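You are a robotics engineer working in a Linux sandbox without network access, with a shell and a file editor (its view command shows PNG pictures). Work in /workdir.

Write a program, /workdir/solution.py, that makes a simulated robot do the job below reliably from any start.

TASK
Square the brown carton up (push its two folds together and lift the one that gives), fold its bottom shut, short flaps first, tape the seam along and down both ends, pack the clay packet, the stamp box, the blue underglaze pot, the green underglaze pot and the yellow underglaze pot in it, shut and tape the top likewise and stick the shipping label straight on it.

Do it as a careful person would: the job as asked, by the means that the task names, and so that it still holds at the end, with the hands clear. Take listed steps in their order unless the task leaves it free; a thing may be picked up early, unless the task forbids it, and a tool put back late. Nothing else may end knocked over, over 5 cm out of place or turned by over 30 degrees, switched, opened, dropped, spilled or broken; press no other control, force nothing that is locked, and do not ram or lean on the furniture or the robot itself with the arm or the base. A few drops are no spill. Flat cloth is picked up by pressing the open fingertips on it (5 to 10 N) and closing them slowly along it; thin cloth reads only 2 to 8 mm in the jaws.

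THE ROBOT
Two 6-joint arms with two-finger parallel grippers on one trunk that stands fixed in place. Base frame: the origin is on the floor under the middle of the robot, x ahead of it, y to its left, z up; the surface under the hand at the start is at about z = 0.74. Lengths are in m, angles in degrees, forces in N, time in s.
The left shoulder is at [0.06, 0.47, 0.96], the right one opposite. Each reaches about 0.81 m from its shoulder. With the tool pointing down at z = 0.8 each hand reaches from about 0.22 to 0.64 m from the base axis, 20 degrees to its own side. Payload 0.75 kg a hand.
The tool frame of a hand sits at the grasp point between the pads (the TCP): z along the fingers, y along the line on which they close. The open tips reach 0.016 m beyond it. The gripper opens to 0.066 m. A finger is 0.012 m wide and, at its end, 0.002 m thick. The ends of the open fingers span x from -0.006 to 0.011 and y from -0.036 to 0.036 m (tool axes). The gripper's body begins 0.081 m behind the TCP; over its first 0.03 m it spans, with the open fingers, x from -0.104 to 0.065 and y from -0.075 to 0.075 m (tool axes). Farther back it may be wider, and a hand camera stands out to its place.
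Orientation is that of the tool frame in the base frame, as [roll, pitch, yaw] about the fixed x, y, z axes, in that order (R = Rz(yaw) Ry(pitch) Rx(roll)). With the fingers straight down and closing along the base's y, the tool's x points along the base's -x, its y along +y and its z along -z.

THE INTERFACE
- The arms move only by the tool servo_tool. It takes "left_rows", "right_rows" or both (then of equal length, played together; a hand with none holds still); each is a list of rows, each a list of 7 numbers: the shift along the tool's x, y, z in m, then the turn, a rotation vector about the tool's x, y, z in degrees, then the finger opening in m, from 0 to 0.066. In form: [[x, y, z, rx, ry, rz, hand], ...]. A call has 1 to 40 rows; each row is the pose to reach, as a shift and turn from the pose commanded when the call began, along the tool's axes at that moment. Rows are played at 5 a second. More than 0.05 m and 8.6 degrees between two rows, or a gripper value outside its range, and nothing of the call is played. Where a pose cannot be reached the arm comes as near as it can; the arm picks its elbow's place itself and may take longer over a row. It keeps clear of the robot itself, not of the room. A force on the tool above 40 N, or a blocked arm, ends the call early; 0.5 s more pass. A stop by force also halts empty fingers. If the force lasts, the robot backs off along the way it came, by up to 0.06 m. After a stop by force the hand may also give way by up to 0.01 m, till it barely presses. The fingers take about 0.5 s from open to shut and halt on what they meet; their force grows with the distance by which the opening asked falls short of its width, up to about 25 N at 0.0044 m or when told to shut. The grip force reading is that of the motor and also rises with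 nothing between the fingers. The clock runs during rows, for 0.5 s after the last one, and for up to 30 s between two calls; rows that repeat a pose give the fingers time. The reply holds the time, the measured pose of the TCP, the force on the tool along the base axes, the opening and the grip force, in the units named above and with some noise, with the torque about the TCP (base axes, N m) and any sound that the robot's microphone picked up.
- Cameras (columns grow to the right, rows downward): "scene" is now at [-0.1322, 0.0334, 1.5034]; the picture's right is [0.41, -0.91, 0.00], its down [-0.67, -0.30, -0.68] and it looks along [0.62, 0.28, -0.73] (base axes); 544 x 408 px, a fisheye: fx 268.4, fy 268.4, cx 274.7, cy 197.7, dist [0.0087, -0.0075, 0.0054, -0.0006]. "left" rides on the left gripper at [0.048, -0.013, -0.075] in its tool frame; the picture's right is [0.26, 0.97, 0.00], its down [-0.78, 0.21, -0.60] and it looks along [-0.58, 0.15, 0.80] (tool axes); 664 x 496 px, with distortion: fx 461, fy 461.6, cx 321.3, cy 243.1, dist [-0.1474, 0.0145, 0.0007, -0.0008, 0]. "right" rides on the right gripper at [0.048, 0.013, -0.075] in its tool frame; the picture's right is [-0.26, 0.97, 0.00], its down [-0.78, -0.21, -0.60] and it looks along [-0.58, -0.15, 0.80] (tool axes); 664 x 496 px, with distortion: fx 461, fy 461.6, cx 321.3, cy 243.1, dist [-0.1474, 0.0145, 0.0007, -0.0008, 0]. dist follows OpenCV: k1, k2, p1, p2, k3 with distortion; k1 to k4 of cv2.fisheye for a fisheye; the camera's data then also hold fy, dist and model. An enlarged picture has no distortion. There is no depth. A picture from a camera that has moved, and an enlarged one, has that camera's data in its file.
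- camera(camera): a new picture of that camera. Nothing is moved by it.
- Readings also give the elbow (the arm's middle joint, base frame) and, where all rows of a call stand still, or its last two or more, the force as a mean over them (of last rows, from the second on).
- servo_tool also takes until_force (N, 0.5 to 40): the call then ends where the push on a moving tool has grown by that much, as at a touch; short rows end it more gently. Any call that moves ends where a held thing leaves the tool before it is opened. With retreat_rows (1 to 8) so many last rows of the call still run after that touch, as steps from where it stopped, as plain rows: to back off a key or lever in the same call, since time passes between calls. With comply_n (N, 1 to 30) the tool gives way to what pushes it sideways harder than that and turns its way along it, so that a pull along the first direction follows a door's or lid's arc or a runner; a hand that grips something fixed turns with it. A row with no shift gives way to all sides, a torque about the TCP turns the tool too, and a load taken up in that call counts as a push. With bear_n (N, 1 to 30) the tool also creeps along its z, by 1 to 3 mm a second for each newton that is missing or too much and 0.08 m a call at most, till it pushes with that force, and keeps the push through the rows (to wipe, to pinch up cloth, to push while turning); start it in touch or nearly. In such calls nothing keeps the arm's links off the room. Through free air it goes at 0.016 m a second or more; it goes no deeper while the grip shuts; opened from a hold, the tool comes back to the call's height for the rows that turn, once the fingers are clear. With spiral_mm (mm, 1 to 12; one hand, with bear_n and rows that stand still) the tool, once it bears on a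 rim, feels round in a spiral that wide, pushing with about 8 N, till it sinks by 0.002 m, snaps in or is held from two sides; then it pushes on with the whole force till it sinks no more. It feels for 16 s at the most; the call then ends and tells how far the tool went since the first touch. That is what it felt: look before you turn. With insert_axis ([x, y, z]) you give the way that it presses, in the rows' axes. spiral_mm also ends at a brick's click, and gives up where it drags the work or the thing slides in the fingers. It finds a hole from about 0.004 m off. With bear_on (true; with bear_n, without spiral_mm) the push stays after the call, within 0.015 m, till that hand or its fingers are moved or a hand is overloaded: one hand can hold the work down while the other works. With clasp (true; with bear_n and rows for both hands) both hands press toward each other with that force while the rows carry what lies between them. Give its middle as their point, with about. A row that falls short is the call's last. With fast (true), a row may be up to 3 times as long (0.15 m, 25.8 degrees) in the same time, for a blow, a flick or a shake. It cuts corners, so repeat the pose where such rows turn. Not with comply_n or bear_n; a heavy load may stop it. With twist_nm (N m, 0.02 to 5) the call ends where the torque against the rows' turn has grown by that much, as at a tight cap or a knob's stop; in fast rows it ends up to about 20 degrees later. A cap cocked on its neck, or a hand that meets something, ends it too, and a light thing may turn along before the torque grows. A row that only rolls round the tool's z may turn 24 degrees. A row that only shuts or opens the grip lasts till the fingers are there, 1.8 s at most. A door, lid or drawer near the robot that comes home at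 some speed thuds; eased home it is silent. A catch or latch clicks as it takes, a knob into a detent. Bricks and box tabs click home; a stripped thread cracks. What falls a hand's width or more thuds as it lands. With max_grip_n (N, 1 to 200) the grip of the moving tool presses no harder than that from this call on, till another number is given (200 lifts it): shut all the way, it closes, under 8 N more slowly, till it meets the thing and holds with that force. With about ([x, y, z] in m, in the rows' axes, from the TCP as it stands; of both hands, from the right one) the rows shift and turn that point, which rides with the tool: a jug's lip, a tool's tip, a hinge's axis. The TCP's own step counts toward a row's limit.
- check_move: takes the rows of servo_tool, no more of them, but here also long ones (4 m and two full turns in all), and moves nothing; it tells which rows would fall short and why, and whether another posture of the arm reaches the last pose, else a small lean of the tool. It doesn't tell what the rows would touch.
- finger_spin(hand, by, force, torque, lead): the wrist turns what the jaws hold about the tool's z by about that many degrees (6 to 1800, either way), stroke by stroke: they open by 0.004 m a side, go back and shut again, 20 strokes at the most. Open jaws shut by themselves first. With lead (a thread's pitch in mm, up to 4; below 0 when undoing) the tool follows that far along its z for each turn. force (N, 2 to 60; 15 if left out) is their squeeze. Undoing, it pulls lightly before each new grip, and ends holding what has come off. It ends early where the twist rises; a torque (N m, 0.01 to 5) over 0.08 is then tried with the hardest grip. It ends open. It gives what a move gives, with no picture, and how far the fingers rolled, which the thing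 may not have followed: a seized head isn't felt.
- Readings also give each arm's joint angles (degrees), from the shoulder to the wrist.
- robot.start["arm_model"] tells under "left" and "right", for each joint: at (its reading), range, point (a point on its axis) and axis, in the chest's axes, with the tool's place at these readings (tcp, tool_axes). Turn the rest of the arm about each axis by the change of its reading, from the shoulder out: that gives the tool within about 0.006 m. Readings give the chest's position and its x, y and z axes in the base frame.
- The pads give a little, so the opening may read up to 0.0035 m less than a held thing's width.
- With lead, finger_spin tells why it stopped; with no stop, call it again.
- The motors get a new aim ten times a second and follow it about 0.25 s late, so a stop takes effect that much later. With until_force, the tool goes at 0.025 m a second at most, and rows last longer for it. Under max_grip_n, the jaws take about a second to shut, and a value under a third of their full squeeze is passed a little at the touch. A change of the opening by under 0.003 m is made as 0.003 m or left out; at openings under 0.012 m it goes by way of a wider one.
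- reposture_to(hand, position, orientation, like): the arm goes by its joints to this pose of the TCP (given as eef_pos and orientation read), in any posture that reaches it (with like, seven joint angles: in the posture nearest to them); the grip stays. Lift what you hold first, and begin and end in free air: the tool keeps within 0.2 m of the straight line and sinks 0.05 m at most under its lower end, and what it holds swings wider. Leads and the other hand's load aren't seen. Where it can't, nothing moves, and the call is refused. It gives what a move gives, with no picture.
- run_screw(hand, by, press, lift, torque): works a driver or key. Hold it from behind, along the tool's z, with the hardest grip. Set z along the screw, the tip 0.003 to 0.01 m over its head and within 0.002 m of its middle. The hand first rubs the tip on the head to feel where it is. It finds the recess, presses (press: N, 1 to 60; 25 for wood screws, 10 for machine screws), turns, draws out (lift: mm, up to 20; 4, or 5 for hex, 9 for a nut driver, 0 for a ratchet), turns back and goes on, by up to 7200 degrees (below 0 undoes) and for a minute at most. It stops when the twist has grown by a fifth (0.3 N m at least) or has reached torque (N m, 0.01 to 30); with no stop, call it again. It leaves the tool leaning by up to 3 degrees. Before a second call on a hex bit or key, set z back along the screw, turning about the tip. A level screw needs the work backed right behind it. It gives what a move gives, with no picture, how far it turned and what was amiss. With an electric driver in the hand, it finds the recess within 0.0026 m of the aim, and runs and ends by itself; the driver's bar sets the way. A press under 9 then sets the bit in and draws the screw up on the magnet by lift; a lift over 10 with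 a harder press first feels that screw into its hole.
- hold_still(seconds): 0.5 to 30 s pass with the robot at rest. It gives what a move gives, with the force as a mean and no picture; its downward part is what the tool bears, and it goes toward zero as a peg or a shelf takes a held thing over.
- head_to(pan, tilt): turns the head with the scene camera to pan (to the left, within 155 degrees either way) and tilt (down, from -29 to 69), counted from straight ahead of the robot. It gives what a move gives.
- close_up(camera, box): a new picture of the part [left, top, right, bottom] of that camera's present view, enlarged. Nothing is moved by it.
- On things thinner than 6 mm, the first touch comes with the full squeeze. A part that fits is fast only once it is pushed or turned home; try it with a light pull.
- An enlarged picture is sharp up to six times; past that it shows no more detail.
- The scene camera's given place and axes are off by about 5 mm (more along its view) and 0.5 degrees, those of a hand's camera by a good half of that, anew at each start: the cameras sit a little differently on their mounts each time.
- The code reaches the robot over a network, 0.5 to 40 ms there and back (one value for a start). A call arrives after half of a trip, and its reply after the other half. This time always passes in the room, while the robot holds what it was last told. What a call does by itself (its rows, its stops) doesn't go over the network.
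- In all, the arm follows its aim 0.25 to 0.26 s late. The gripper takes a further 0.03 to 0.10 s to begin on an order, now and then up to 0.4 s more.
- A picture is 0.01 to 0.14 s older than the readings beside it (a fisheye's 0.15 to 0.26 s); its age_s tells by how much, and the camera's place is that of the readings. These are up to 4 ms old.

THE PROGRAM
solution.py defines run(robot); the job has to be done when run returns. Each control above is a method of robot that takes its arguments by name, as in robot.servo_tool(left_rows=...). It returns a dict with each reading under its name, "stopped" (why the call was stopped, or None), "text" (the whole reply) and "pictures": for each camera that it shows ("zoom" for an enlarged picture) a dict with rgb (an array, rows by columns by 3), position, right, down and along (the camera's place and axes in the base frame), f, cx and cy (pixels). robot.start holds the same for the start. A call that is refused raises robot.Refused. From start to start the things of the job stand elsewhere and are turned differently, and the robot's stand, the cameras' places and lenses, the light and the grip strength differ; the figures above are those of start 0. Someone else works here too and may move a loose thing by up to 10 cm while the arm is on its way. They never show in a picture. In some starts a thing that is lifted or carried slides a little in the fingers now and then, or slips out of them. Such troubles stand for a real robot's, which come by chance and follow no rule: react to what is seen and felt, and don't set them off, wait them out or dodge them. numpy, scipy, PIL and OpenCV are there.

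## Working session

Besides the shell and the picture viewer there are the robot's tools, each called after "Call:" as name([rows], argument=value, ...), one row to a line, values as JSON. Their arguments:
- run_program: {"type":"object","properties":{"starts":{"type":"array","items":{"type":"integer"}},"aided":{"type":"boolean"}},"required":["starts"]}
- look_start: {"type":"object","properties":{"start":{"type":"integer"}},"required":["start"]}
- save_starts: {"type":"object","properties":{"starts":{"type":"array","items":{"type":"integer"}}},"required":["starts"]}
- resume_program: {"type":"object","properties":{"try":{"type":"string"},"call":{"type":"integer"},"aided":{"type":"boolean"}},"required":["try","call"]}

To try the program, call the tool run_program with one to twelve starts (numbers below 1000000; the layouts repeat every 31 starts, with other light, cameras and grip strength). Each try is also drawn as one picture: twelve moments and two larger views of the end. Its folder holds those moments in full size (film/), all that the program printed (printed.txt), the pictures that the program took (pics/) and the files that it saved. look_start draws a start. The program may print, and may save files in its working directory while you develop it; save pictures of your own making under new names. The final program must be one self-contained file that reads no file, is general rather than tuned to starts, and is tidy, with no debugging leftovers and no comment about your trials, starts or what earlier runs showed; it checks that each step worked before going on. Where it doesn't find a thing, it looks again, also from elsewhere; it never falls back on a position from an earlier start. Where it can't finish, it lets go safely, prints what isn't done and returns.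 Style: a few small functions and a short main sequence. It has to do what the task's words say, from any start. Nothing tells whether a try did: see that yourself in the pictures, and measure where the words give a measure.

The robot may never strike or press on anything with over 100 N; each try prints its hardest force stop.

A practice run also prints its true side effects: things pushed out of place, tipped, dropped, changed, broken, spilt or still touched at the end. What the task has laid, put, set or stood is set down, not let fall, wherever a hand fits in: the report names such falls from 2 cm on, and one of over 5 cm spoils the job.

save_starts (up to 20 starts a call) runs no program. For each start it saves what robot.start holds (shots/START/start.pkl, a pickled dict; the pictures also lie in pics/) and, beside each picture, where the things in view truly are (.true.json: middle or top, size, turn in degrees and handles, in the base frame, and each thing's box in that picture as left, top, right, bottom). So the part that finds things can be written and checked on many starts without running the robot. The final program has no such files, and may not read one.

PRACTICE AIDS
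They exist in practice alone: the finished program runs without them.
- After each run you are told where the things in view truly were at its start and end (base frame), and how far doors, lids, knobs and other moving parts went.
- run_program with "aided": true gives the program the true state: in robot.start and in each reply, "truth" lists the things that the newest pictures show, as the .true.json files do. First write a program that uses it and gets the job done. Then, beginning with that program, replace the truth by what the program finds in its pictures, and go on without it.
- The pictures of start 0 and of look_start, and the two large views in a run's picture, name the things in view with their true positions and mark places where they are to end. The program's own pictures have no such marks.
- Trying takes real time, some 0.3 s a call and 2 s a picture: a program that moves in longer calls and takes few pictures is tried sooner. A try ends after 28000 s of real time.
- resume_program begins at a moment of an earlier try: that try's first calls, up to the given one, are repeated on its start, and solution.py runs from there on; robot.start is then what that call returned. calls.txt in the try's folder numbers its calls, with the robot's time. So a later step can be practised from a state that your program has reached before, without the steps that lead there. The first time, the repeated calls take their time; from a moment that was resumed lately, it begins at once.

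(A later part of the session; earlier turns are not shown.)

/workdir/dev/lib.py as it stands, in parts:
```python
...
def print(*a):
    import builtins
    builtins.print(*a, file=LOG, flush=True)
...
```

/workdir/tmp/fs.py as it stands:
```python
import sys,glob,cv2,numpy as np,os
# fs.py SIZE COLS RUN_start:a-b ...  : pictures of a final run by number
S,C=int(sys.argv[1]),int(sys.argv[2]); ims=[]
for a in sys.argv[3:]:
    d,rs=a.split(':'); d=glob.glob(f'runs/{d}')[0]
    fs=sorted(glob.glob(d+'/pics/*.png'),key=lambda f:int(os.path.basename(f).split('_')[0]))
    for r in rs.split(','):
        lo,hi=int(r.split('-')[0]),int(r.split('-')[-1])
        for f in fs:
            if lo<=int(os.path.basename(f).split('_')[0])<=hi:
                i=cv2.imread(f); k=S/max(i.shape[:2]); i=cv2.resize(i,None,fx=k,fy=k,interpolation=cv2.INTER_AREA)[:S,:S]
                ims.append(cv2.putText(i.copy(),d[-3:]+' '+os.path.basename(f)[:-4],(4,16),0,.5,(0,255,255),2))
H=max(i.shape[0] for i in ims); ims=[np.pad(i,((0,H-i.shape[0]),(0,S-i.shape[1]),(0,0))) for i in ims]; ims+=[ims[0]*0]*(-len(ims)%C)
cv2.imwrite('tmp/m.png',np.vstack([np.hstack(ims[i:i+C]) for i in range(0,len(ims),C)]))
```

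View /workdir/tmp/m1.png

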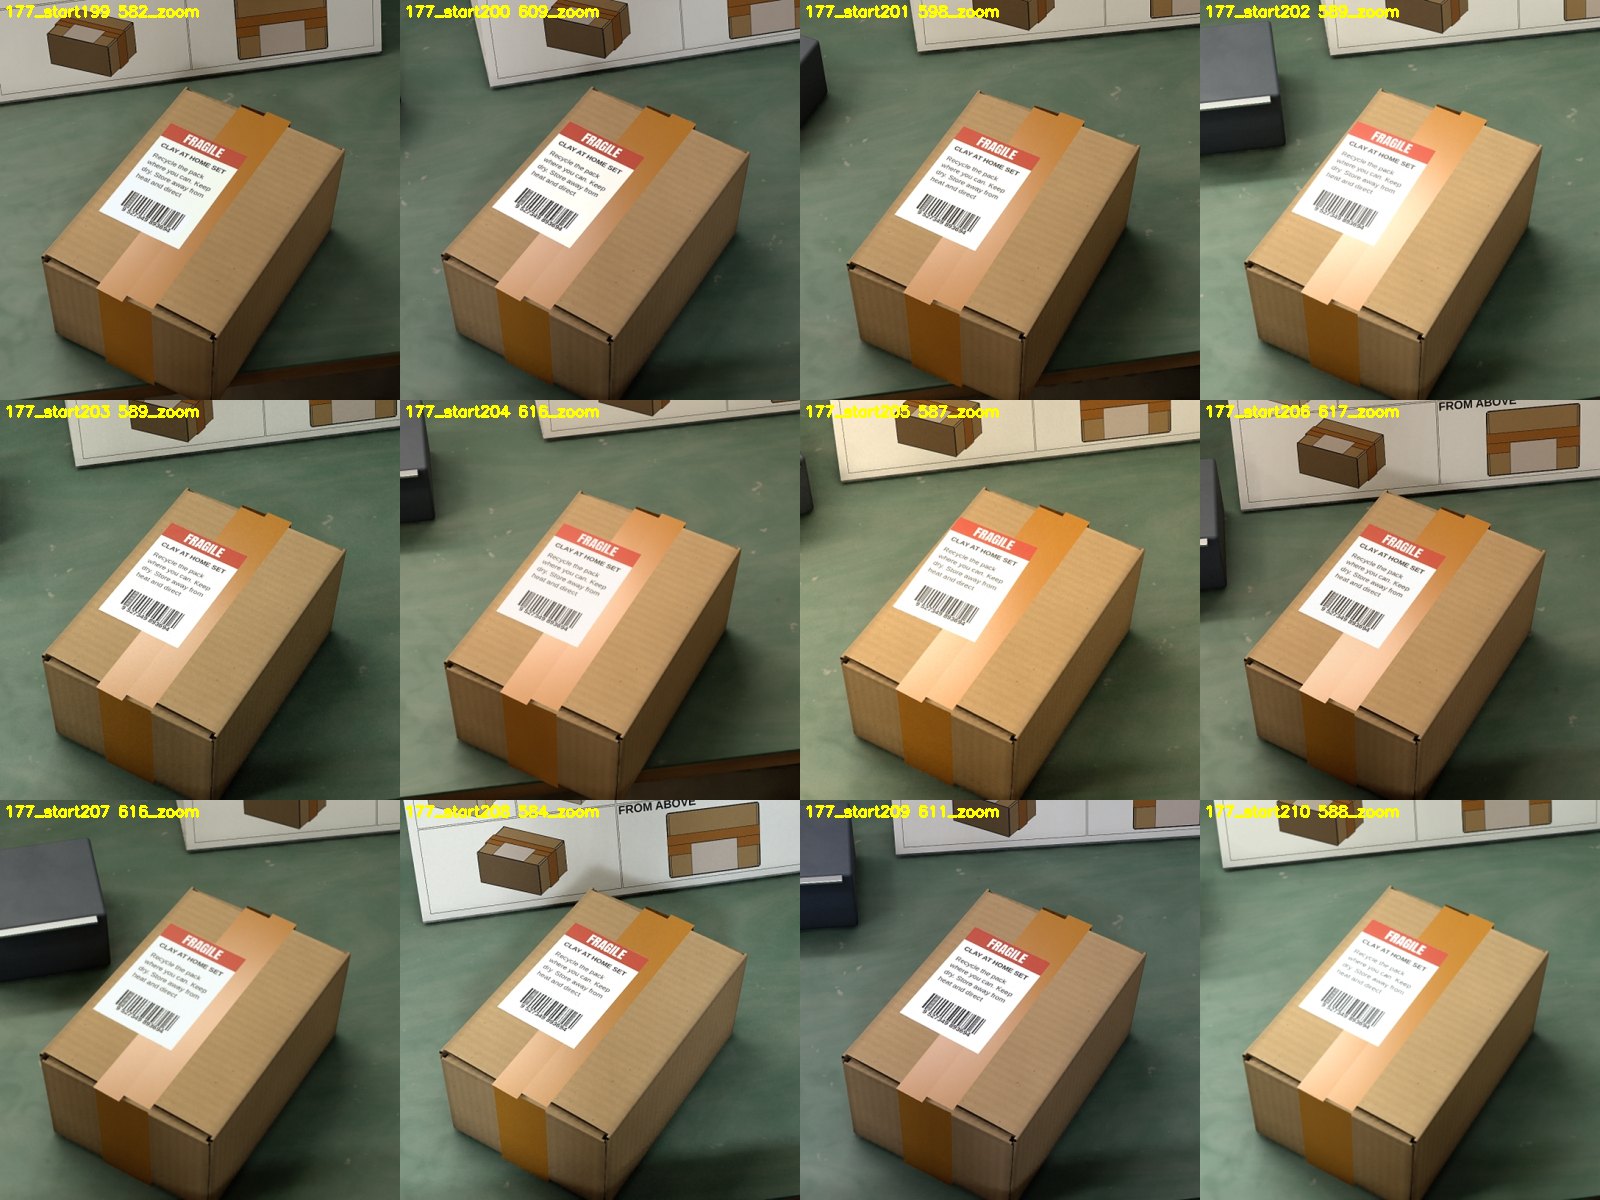

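View /workdir/tmp/m.png

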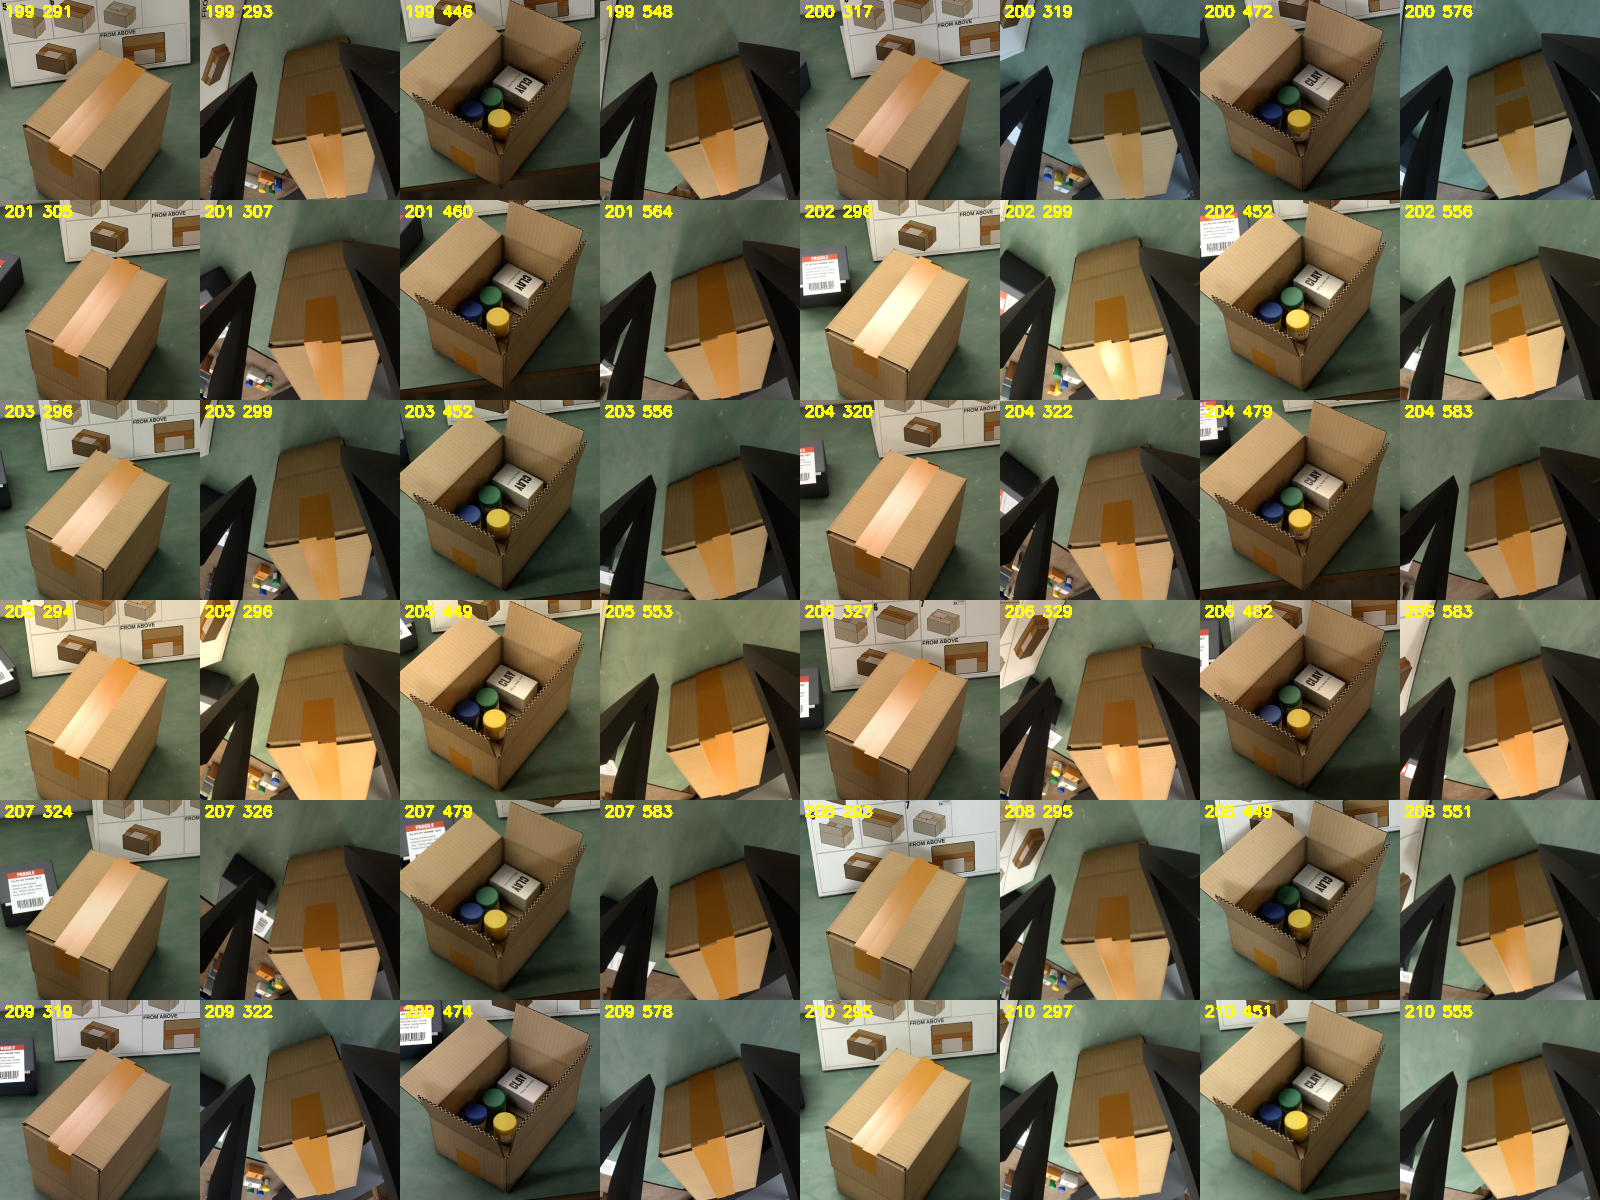

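```bash
cd /workdir && python3 tmp/fv.py 177 266 s && python3 - <<'E'
import glob,os
for d in sorted(glob.glob('runs/177_*')):
    fs=sorted((int(os.path.basename(f).split('_')[0]),os.path.basename(f).split('_')[1][0]) for f in glob.glob(d+'/pics/*.png'))
    hand=[(n,k) for n,k in fs if k in 'lr' and n>0]
    print(d[-3:],' '.join(f'{n}{k}' for n,k in hand[14:]))
E
grep -n -i "start[ _]\?[0-9]\|trial\|debug\|truth\|open(\|pickle\|aided" solution.py | head; grep -c "print(" solution.py
```

```text
199 55l 70l 84l 98l 112l 293r 353l 370l 387l 403l 420l 548r
200 52l 66l 81l 95l 99l 109l 123l 136l 319r 379l 396l 413l 429l 446l 576r
201 57l 72l 86l 96l 110l 124l 307r 367l 384l 401l 417l 434l 564r
202 57l 72l 86l 100l 114l 299r 359l 375l 392l 409l 426l 556r
203 57l 72l 86l 101l 115l 299r 359l 375l 392l 409l 426l 556r
204 56l 71l 85l 100l 114r 131l 322r 382l 399l 415l 432l 449l 453l 583r
205 55l 70l 84l 99l 113l 296r 356l 373l 390l 406l 423l 553r
206 56l 65l 80l 94l 108l 122r 139l 329r 389l 406l 422l 439l 456l 583r
207 56l 70l 85l 99l 113l 127r 144l 326r 386l 403l 419l 436l 453l 583r
208 53l 68l 82l 96l 110l 295r 356l 372l 389l 406l 423l 551r
209 57l 72l 76l 86l 100l 114l 128l 322r 381l 398l 415l 431l 448l 578r
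210 55l 70l 84l 98l 112l 297r 357l 374l 391l 408l 424l 555r
1
```

View /workdir/tmp/m.png

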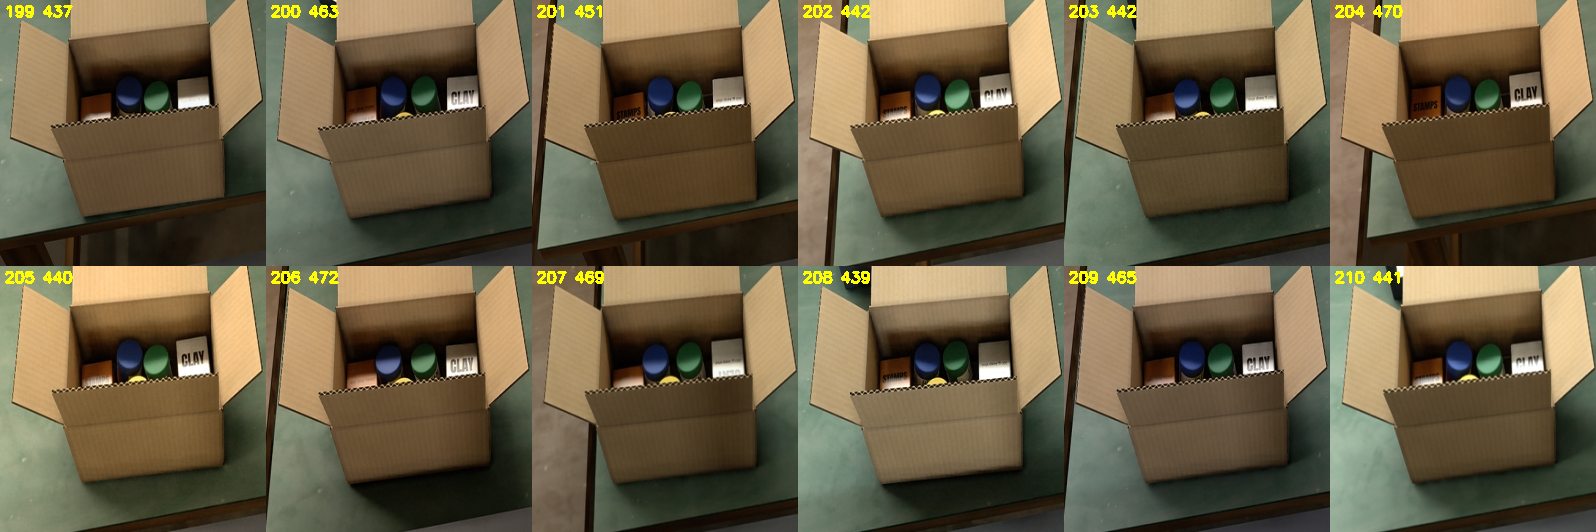

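```bash
cd /workdir && python3 tmp/fs.py 260 6 177_start200:95-109 177_start201:86-96 177_start204:449-453 177_start206:56-65 177_start209:72-86
```

```text
(no output)
```

View /workdir/tmp/m.png

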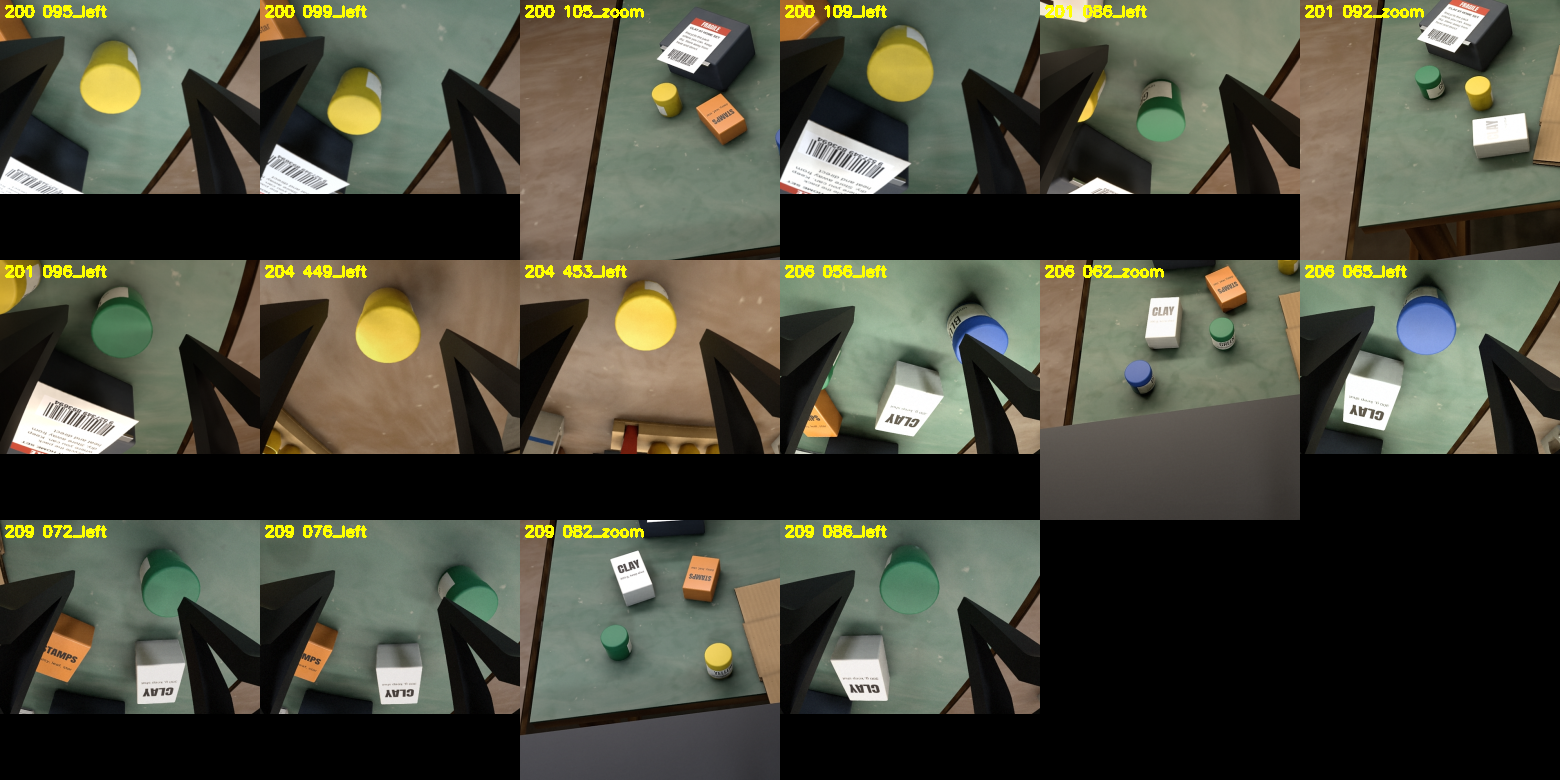

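Call:
run_program(starts=[211,212,213,214,215,216,217,218,219,220,221,228])

```text
start 211: the program ran to its end; ended at 1134 s after 535 calls; force stops 0; side effects: none; picture: runs/178_start211/film.png
truly, at the start (base frame, m): brown carton middle [0.436, -0.124, 0.742], turned -66.0 degrees; clay packet middle [0.44, 0.231, 0.759], turned 4.0 degrees; brown carton inside top [0.39, -0.144, 0.818], turned -66.0 degrees; stamp box middle [0.547, 0.088, 0.756], turned -177.0 degrees; blue underglaze pot middle [0.614, 0.274, 0.763], turned 154.0 degrees; green underglaze pot middle [0.324, 0.137, 0.763], turned 137.0 degrees; yellow underglaze pot middle [0.417, 0.065, 0.763], turned -142.0 degrees; shipping label middle [0.657, 0.114, 0.815], turned -93.0 degrees; brown carton left bottom flap middle [0.339, -0.128, 0.748], turned to 0.0 degrees (shut 90.0, open 0.0); brown carton front bottom flap middle [0.35, -0.161, 0.742], turned to 0.0 degrees (shut 90.0, open 0.0); brown carton left wall middle [0.422, -0.092, 0.748], turned to 2.0 degrees (shut 90.0, open 0.0); brown carton left top flap middle [0.504, -0.056, 0.748], turned to 0.0 degrees (shut 90.0, open 0.0); label feeder middle [0.683, 0.112, 0.777], turned -93.0 degrees; brown carton front top flap middle [0.522, -0.086, 0.742], turned to 0.0 degrees (shut 90.0, open 0.0); brown carton back bottom flap middle [0.41, -0.299, 0.751], turned to 0.0 degrees (shut 90.0, open 0.0); brown carton back wall middle [0.496, -0.261, 0.751], turned to 178.0 degrees (shut 90.0, open 0.0)
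truly, at the end (base frame, m): brown carton middle [0.422, -0.037, 0.797], turned -38.0 degrees; yellow underglaze pot middle [0.365, -0.089, 0.766], turned -87.0 degrees; shipping label middle [0.401, -0.082, 0.855], turned -128.0 degrees; middle mould piece middle [0.485, 0.613, 0.779], turned -98.0 degrees; middle mould piece middle [0.55, 0.528, 0.779], turned -85.0 degrees; brown carton back top flap middle [0.356, -0.131, 0.853], turned to 90.3 degrees (shut 90.0, open 0.0); red tape gun middle [0.54, -0.48, 0.769], turned 8.0 degrees; brown carton back wall middle [0.332, -0.161, 0.797], turned to 92.5 degrees (shut 90.0, open 0.0); brown carton right top flap middle [0.434, -0.146, 0.849], turned to 90.8 degrees (shut 90.0, open 0.0); red wedge middle [0.475, 0.736, 0.797], turned -90.0 degrees; brown carton right wall middle [0.465, -0.168, 0.797], turned to 87.5 degrees (shut 90.0, open 0.0)
truly, parts that move: brown carton left bottom flap turns from 90 (shut) to 0 (open) degrees: 0 at the start, -1.4 to 156 on the way, 89.7 at the end; brown carton front bottom flap turns from 90 (shut) to 0 (open) degrees: 0 at the start, -31.2 to 90.5 on the way, 90 at the end; brown carton left wall turns from 90 (shut) to 0 (open) degrees: 2 at the start, 2 to 135 on the way, 87.5 at the end; brown carton left top flap turns from 90 (shut) to 0 (open) degrees: 0 at the start, -84.9 to 156.2 on the way, 94 at the end; brown carton front top flap turns from 90 (shut) to 0 (open) degrees: 0 at the start, -127.6 to 90.4 on the way, 90.4 at the end; brown carton back bottom flap turns from 90 (shut) to 0 (open) degrees: 0 at the start, -34 to 90.5 on the way, 90 at the end; brown carton back wall turns from 90 (shut) to 0 (open) degrees: 178 at the start, 45 to 178 on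 the way, 92.5 at the end; brown carton back top flap turns from 90 (shut) to 0 (open) degrees: 0 at the start, -31.7 to 90.4 on the way, 90.3 at the end

start 212: the program ran to its end; ended at 1140 s after 534 calls; force stops 0; side effects: none; picture: runs/178_start212/film.png
truly, at the start (base frame, m): brown carton middle [0.457, -0.056, 0.742], turned -95.0 degrees; clay packet middle [0.411, 0.22, 0.759], turned -68.0 degrees; brown carton inside top [0.407, -0.051, 0.818], turned -95.0 degrees; stamp box middle [0.466, 0.117, 0.756], turned 72.0 degrees; blue underglaze pot middle [0.314, 0.242, 0.763], turned 171.0 degrees; green underglaze pot middle [0.417, 0.303, 0.763], turned 5.0 degrees; yellow underglaze pot middle [0.306, 0.144, 0.763], turned 133.0 degrees; shipping label middle [0.587, 0.221, 0.815], turned -104.0 degrees; brown carton left bottom flap middle [0.37, -0.012, 0.748], turned to 0.0 degrees (shut 90.0, open 0.0); brown carton front bottom flap middle [0.363, -0.047, 0.742], turned to 0.0 degrees (shut 90.0, open 0.0); label feeder middle [0.613, 0.215, 0.777], turned -104.0 degrees; brown carton left wall middle [0.46, -0.021, 0.748], turned to 2.0 degrees (shut 90.0, open 0.0); brown carton back bottom flap middle [0.349, -0.196, 0.751], turned to 0.0 degrees (shut 90.0, open 0.0); brown carton back wall middle [0.442, -0.205, 0.751], turned to 178.0 degrees (shut 90.0, open 0.0); brown carton left top flap middle [0.549, -0.029, 0.748], turned to 0.0 degrees (shut 90.0, open 0.0); brown carton front top flap middle [0.55, -0.064, 0.742], turned to 0.0 degrees (shut 90.0, open 0.0)
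truly, at the end (base frame, m): brown carton middle [0.434, -0.04, 0.797], turned -41.0 degrees; yellow underglaze pot middle [0.373, -0.088, 0.768], turned -175.0 degrees; shipping label middle [0.409, -0.076, 0.855], turned -131.0 degrees; middle mould piece middle [0.435, 0.614, 0.779], turned -98.0 degrees; red tape gun middle [0.45, -0.539, 0.769], turned 12.0 degrees; middle mould piece middle [0.5, 0.529, 0.779], turned -85.0 degrees; red wedge middle [0.425, 0.736, 0.797], turned -90.0 degrees; brown carton back top flap middle [0.363, -0.131, 0.853], turned to 90.2 degrees (shut 90.0, open 0.0); pressure block middle [0.545, 0.615, 0.775], turned -86.0 degrees; brown carton right top flap middle [0.441, -0.149, 0.849], turned to 90.8 degrees (shut 90.0, open 0.0); brown carton back wall middle [0.338, -0.16, 0.797], turned to 92.1 degrees (shut 90.0, open 0.0); brown carton right wall middle [0.471, -0.173, 0.797], turned to 87.9 degrees (shut 90.0, open 0.0)
truly, parts that move: brown carton left bottom flap turns from 90 (shut) to 0 (open) degrees: 0 at the start, -1.9 to 154.3 on the way, 89.7 at the end; brown carton front bottom flap turns from 90 (shut) to 0 (open) degrees: 0 at the start, -31.4 to 90.6 on the way, 90 at the end; brown carton left wall turns from 90 (shut) to 0 (open) degrees: 2 at the start, 2 to 135 on the way, 87.9 at the end; brown carton back bottom flap turns from 90 (shut) to 0 (open) degrees: 0 at the start, -31.9 to 90.5 on the way, 90 at the end; brown carton back wall turns from 90 (shut) to 0 (open) degrees: 178 at the start, 45 to 178 on the way, 92.1 at the end; brown carton left top flap turns from 90 (shut) to 0 (open) degrees: 0 at the start, -85 to 156.2 on the way, 93.1 at the end; brown carton front top flap turns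 from 90 (shut) to 0 (open) degrees: 0 at the start, -122.6 to 90.4 on the way, 90.4 at the end; brown carton right bottom flap turns from 90 (shut) to 0 (open) degrees: -0 at the start, -0 to 158.9 on the way, 89.7 at the end

start 213: the program ran to its end; ended at 1123 s after 535 calls; force stops 0; side effects: none; picture: runs/178_start213/film.png
truly, at the start (base frame, m): brown carton middle [0.475, -0.103, 0.742], turned -90.0 degrees; clay packet middle [0.563, 0.27, 0.759], turned -24.0 degrees; brown carton inside top [0.425, -0.103, 0.818], turned -90.0 degrees; stamp box middle [0.509, 0.12, 0.756], turned 61.0 degrees; blue underglaze pot middle [0.313, 0.274, 0.763], turned 174.0 degrees; green underglaze pot middle [0.47, 0.254, 0.763], turned 130.0 degrees; yellow underglaze pot middle [0.382, 0.046, 0.763], turned -95.0 degrees; shipping label middle [0.635, 0.142, 0.815], turned -90.0 degrees; brown carton left bottom flap middle [0.385, -0.068, 0.748], turned to 0.0 degrees (shut 90.0, open 0.0); brown carton front bottom flap middle [0.381, -0.103, 0.742], turned to 0.0 degrees (shut 90.0, open 0.0); brown carton left wall middle [0.475, -0.068, 0.748], turned to 2.0 degrees (shut 90.0, open 0.0); brown carton back bottom flap middle [0.381, -0.253, 0.751], turned to 0.0 degrees (shut 90.0, open 0.0); brown carton back wall middle [0.475, -0.253, 0.751], turned to 178.0 degrees (shut 90.0, open 0.0); label feeder middle [0.661, 0.142, 0.777], turned -90.0 degrees; brown carton left top flap middle [0.565, -0.068, 0.748], turned to 0.0 degrees (shut 90.0, open 0.0); brown carton front top flap middle [0.569, -0.103, 0.742], turned to 0.0 degrees (shut 90.0, open 0.0)
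truly, at the end (base frame, m): brown carton middle [0.433, -0.033, 0.797], turned -41.0 degrees; yellow underglaze pot middle [0.369, -0.087, 0.766], turned -47.0 degrees; shipping label middle [0.411, -0.073, 0.855], turned -131.0 degrees; middle mould piece middle [0.485, 0.614, 0.779], turned -98.0 degrees; red tape gun middle [0.528, -0.49, 0.769], turned 10.0 degrees; middle mould piece middle [0.55, 0.529, 0.779], turned -85.0 degrees; brown carton back top flap middle [0.361, -0.124, 0.853], turned to 90.3 degrees (shut 90.0, open 0.0); brown carton right top flap middle [0.439, -0.143, 0.849], turned to 90.8 degrees (shut 90.0, open 0.0); brown carton back wall middle [0.336, -0.152, 0.797], turned to 92.5 degrees (shut 90.0, open 0.0); red wedge middle [0.475, 0.736, 0.797], turned -90.0 degrees; brown carton right wall middle [0.468, -0.167, 0.797], turned to 87.5 degrees (shut 90.0, open 0.0)
truly, parts that move: brown carton left bottom flap turns from 90 (shut) to 0 (open) degrees: 0 at the start, -2.7 to 155.7 on the way, 89.7 at the end; brown carton front bottom flap turns from 90 (shut) to 0 (open) degrees: 0 at the start, -30.3 to 90.5 on the way, 90 at the end; brown carton left wall turns from 90 (shut) to 0 (open) degrees: 2 at the start, 2 to 135 on the way, 87.5 at the end; brown carton back bottom flap turns from 90 (shut) to 0 (open) degrees: 0 at the start, -29.8 to 90.5 on the way, 90 at the end; brown carton back wall turns from 90 (shut) to 0 (open) degrees: 178 at the start, 45 to 178 on the way, 92.5 at the end; brown carton left top flap turns from 90 (shut) to 0 (open) degrees: 0 at the start, -84.7 to 156 on the way, 93.9 at the end; brown carton front top flap turns from 90 (shut) to 0 (open) degrees: 0 at the start, -129 to 90.4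 on the way, 90.4 at the end; brown carton back top flap turns from 90 (shut) to 0 (open) degrees: 0 at the start, -29.7 to 90.5 on the way, 90.3 at the end

start 214: the program ran to its end; ended at 1144 s after 549 calls; force stops 0; side effects: none; picture: runs/178_start214/film.png
truly, at the start (base frame, m): brown carton middle [0.526, -0.205, 0.742], turned -90.0 degrees; clay packet middle [0.319, 0.145, 0.759], turned -176.0 degrees; brown carton inside top [0.476, -0.205, 0.818], turned -90.0 degrees; stamp box middle [0.408, 0.107, 0.756], turned -24.0 degrees; blue underglaze pot middle [0.326, -0.006, 0.763], turned 50.0 degrees; green underglaze pot middle [0.505, 0.124, 0.763], turned 15.0 degrees; yellow underglaze pot middle [0.336, -0.184, 0.763], turned 122.0 degrees; shipping label middle [0.612, 0.079, 0.815], turned -104.0 degrees; red wedge middle [0.425, 0.636, 0.797], turned -90.0 degrees; slip funnel middle [0.425, 0.687, 0.769], turned -90.0 degrees; slip funnel middle [0.425, 0.733, 0.769], turned -90.0 degrees; slip funnel middle [0.425, 0.779, 0.769], turned -90.0 degrees; funnel stand middle [0.425, 0.732, 0.751], turned -90.0 degrees; slip funnel middle [0.425, 0.825, 0.769], turned -90.0 degrees; middle mould piece middle [0.435, 0.513, 0.779], turned -98.0 degrees; pressure block middle [0.545, 0.515, 0.775], turned -86.0 degrees
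truly, at the end (base frame, m): brown carton middle [0.427, -0.045, 0.797], turned -39.0 degrees; yellow underglaze pot middle [0.37, -0.097, 0.766], turned 177.0 degrees; shipping label middle [0.401, -0.087, 0.855], turned -129.0 degrees; middle mould piece middle [0.435, 0.513, 0.779], turned -98.0 degrees; red wedge middle [0.425, 0.636, 0.797], turned -90.0 degrees; middle mould piece middle [0.5, 0.428, 0.779], turned -85.0 degrees; pressure block middle [0.545, 0.515, 0.775], turned -86.0 degrees; red tape gun middle [0.505, -0.563, 0.769], turned 22.0 degrees; slip funnel middle [0.425, 0.687, 0.769], turned -90.0 degrees; brown carton back top flap middle [0.36, -0.139, 0.853], turned to 90.3 degrees (shut 90.0, open 0.0); brown carton back wall middle [0.336, -0.169, 0.797], turned to 92.6 degrees (shut 90.0, open 0.0); brown carton right top flap middle [0.438, -0.154, 0.849], turned to 90.8 degrees (shut 90.0, open 0.0); slip funnel middle [0.425, 0.733, 0.769], turned -90.0 degrees; funnel stand middle [0.425, 0.732, 0.751], turned -90.0 degrees; brown carton right wall middle [0.469, -0.177, 0.797], turned to 87.4 degrees (shut 90.0, open 0.0)
truly, parts that move: brown carton left bottom flap turns from 90 (shut) to 0 (open) degrees: 0 at the start, -1.8 to 153.7 on the way, 89.7 at the end; brown carton back bottom flap turns from 90 (shut) to 0 (open) degrees: 0 at the start, -33.2 to 90.5 on the way, 90 at the end; brown carton back wall turns from 90 (shut) to 0 (open) degrees: 178 at the start, 45 to 178 on the way, 92.6 at the end; brown carton right bottom flap turns from 90 (shut) to 0 (open) degrees: -0 at the start, -0.4 to 158.7 on the way, 89.7 at the end; brown carton front bottom flap turns from 90 (shut) to 0 (open) degrees: 0 at the start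, -32.8 to 90.5 on the way, 90 at the end; brown carton left wall turns from 90 (shut) to 0 (open) degrees: 2 at the start, 2 to 135 on the way, 87.4 at the end; brown carton left top flap turns from 90 (shut) to 0 (open) degrees: 0 at the start, -84.7 to 156.1 on the way, 94.1 at the end; brown carton front top flap turns from 90 (shut) to 0 (open) degrees: 0 at the start, -123.5 to 90.4 on the way, 90.4 at the end

start 215: the program ran to its end; ended at 1136 s after 536 calls; force stops 0; side effects: none; picture: runs/178_start215/film.png
truly, at the start (base frame, m): brown carton middle [0.465, -0.074, 0.742], turned -99.0 degrees; clay packet middle [0.361, 0.208, 0.759], turned 133.0 degrees; brown carton inside top [0.416, -0.067, 0.818], turned -99.0 degrees; stamp box middle [0.478, 0.199, 0.756], turned 85.0 degrees; blue underglaze pot middle [0.393, 0.317, 0.763], turned 101.0 degrees; green underglaze pot middle [0.444, 0.105, 0.763], turned 153.0 degrees; yellow underglaze pot middle [0.513, 0.293, 0.763], turned -92.0 degrees; shipping label middle [0.654, 0.251, 0.815], turned -80.0 degrees; brown carton left bottom flap middle [0.381, -0.026, 0.748], turned to 0.0 degrees (shut 90.0, open 0.0); brown carton front bottom flap middle [0.372, -0.06, 0.742], turned to 0.0 degrees (shut 90.0, open 0.0); brown carton back bottom flap middle [0.35, -0.208, 0.751], turned to 0.0 degrees (shut 90.0, open 0.0); brown carton left wall middle [0.47, -0.039, 0.748], turned to 2.0 degrees (shut 90.0, open 0.0); brown carton back wall middle [0.442, -0.222, 0.751], turned to 178.0 degrees (shut 90.0, open 0.0); label feeder middle [0.68, 0.256, 0.777], turned -80.0 degrees; brown carton left top flap middle [0.559, -0.053, 0.748], turned to 0.0 degrees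 (shut 90.0, open 0.0); brown carton front top flap middle [0.557, -0.088, 0.742], turned to 0.0 degrees (shut 90.0, open 0.0)
truly, at the end (base frame, m): brown carton middle [0.432, -0.043, 0.797], turned -39.0 degrees; yellow underglaze pot middle [0.375, -0.093, 0.766], turned -42.0 degrees; shipping label middle [0.408, -0.085, 0.855], turned -129.0 degrees; middle mould piece middle [0.485, 0.664, 0.779], turned -98.0 degrees; middle mould piece middle [0.55, 0.579, 0.779], turned -85.0 degrees; brown carton back top flap middle [0.363, -0.135, 0.853], turned to 90.2 degrees (shut 90.0, open 0.0); brown carton back wall middle [0.339, -0.165, 0.797], turned to 91.8 degrees (shut 90.0, open 0.0); brown carton right top flap middle [0.443, -0.151, 0.848], turned to 91.4 degrees (shut 90.0, open 0.0); brown carton right wall middle [0.473, -0.174, 0.797], turned to 88.2 degrees (shut 90.0, open 0.0); red tape gun middle [0.596, -0.459, 0.769], turned -11.0 degrees
truly, parts that move: brown carton left bottom flap turns from 90 (shut) to 0 (open) degrees: 0 at the start, -2.2 to 155.1 on the way, 89.7 at the end; brown carton front bottom flap turns from 90 (shut) to 0 (open) degrees: 0 at the start, -32.1 to 90.7 on the way, 90 at the end; brown carton back bottom flap turns from 90 (shut) to 0 (open) degrees: 0 at the start, -32.3 to 90.6 on the way, 90 at the end; brown carton left wall turns from 90 (shut) to 0 (open) degrees: 2 at the start, 2 to 135 on the way, 88.2 at the end; brown carton back wall turns from 90 (shut) to 0 (open) degrees: 178 at the start, 45 to 178 on the way, 91.8 at the end; brown carton left top flap turns from 90 (shut) to 0 (open) degrees: 0 at the start, -84.4 to 156.1 on the way, 94.2 at the end; brown carton front top flap turns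 from 90 (shut) to 0 (open) degrees: 0 at the start, -124.8 to 90.5 on the way, 90.4 at the end; brown carton right bottom flap turns from 90 (shut) to 0 (open) degrees: -0 at the start, -0 to 160.3 on the way, 89.7 at the end

start 216: the program ran to its end; ended at 1153 s after 546 calls; force stops 0; side effects: none; picture: runs/178_start216/film.png
truly, at the start (base frame, m): brown carton middle [0.475, -0.053, 0.742], turned -90.0 degrees; clay packet middle [0.383, 0.2, 0.759], turned -173.0 degrees; brown carton inside top [0.425, -0.053, 0.818], turned -90.0 degrees; stamp box middle [0.578, 0.299, 0.756], turned -81.0 degrees; blue underglaze pot middle [0.477, 0.337, 0.763], turned -27.0 degrees; green underglaze pot middle [0.32, 0.306, 0.763], turned 95.0 degrees; yellow underglaze pot middle [0.572, 0.086, 0.763], turned -109.0 degrees; shipping label middle [0.635, 0.192, 0.815], turned -90.0 degrees; brown carton left bottom flap middle [0.385, -0.018, 0.748], turned to 0.0 degrees (shut 90.0, open 0.0); brown carton front bottom flap middle [0.381, -0.053, 0.742], turned to 0.0 degrees (shut 90.0, open 0.0); brown carton left wall middle [0.475, -0.018, 0.748], turned to 2.0 degrees (shut 90.0, open 0.0); brown carton back bottom flap middle [0.381, -0.203, 0.751], turned to 0.0 degrees (shut 90.0, open 0.0); brown carton back wall middle [0.475, -0.203, 0.751], turned to 178.0 degrees (shut 90.0, open 0.0); brown carton left top flap middle [0.565, -0.018, 0.748], turned to 0.0 degrees (shut 90.0, open 0.0); brown carton front top flap middle [0.569, -0.053, 0.742], turned to 0.0 degrees (shut 90.0, open 0.0); label feeder middle [0.661, 0.192, 0.777], turned -90.0 degrees
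truly, at the end (base frame, m): brown carton middle [0.438, -0.045, 0.797], turned -42.0 degrees; yellow underglaze pot middle [0.378, -0.093, 0.766], turned -55.0 degrees; shipping label middle [0.41, -0.08, 0.855], turned -132.0 degrees; middle mould piece middle [0.485, 0.663, 0.779], turned -98.0 degrees; middle mould piece middle [0.55, 0.578, 0.779], turned -85.0 degrees; red tape gun middle [0.525, -0.437, 0.769], turned 14.0 degrees; brown carton back top flap middle [0.366, -0.135, 0.853], turned to 90.3 degrees (shut 90.0, open 0.0); brown carton back wall middle [0.34, -0.164, 0.797], turned to 92.5 degrees (shut 90.0, open 0.0); brown carton right top flap middle [0.443, -0.155, 0.849], turned to 90.6 degrees (shut 90.0, open 0.0); brown carton right wall middle [0.473, -0.179, 0.797], turned to 87.5 degrees (shut 90.0, open 0.0)
truly, parts that move: brown carton left bottom flap turns from 90 (shut) to 0 (open) degrees: 0 at the start, -2.6 to 155 on the way, 89.7 at the end; brown carton front bottom flap turns from 90 (shut) to 0 (open) degrees: 0 at the start, -33.3 to 90.6 on the way, 90 at the end; brown carton left wall turns from 90 (shut) to 0 (open) degrees: 2 at the start, 2 to 135 on the way, 87.5 at the end; brown carton back bottom flap turns from 90 (shut) to 0 (open) degrees: 0 at the start, -33.2 to 90.5 on the way, 90 at the end; brown carton back wall turns from 90 (shut) to 0 (open) degrees: 178 at the start, 45 to 178 on the way, 92.5 at the end; brown carton left top flap turns from 90 (shut) to 0 (open) degrees: 0 at the start, -85.8 to 155.9 on the way, 93.3 at the end; brown carton front top flap turns from 90 (shut) to 0 (open) degrees: 0 at the start, -124.3 to 90.4 on the way, 90.4 at the end; brown carton back top flap turns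 from 90 (shut) to 0 (open) degrees: 0 at the start, -31.9 to 90.4 on the way, 90.3 at the end

start 217: the program ran to its end; ended at 1157 s after 545 calls; force stops 0; side effects: none; picture: runs/178_start217/film.png
truly, at the start (base frame, m): brown carton middle [0.505, -0.125, 0.742], turned -101.0 degrees; clay packet middle [0.501, 0.227, 0.759], turned 25.0 degrees; brown carton inside top [0.457, -0.115, 0.818], turned -101.0 degrees; stamp box middle [0.595, 0.136, 0.756], turned 179.0 degrees; blue underglaze pot middle [0.381, 0.132, 0.763], turned 164.0 degrees; green underglaze pot middle [0.59, 0.282, 0.763], turned 2.0 degrees; yellow underglaze pot middle [0.491, 0.107, 0.763], turned -40.0 degrees; shipping label middle [0.692, 0.205, 0.815], turned -115.0 degrees; brown carton left bottom flap middle [0.424, -0.073, 0.748], turned to 0.0 degrees (shut 90.0, open 0.0); brown carton front bottom flap middle [0.413, -0.107, 0.742], turned to 0.0 degrees (shut 90.0, open 0.0); brown carton back bottom flap middle [0.386, -0.255, 0.751], turned to 0.0 degrees (shut 90.0, open 0.0); brown carton left wall middle [0.512, -0.09, 0.748], turned to 2.0 degrees (shut 90.0, open 0.0); label feeder middle [0.716, 0.194, 0.777], turned -115.0 degrees; brown carton back wall middle [0.478, -0.272, 0.751], turned to 178.0 degrees (shut 90.0, open 0.0); middle mould piece middle [0.6, 0.528, 0.779], turned -85.0 degrees; brown carton left top flap middle [0.6, -0.107, 0.748], turned to 0.0 degrees (shut 90.0, open 0.0)
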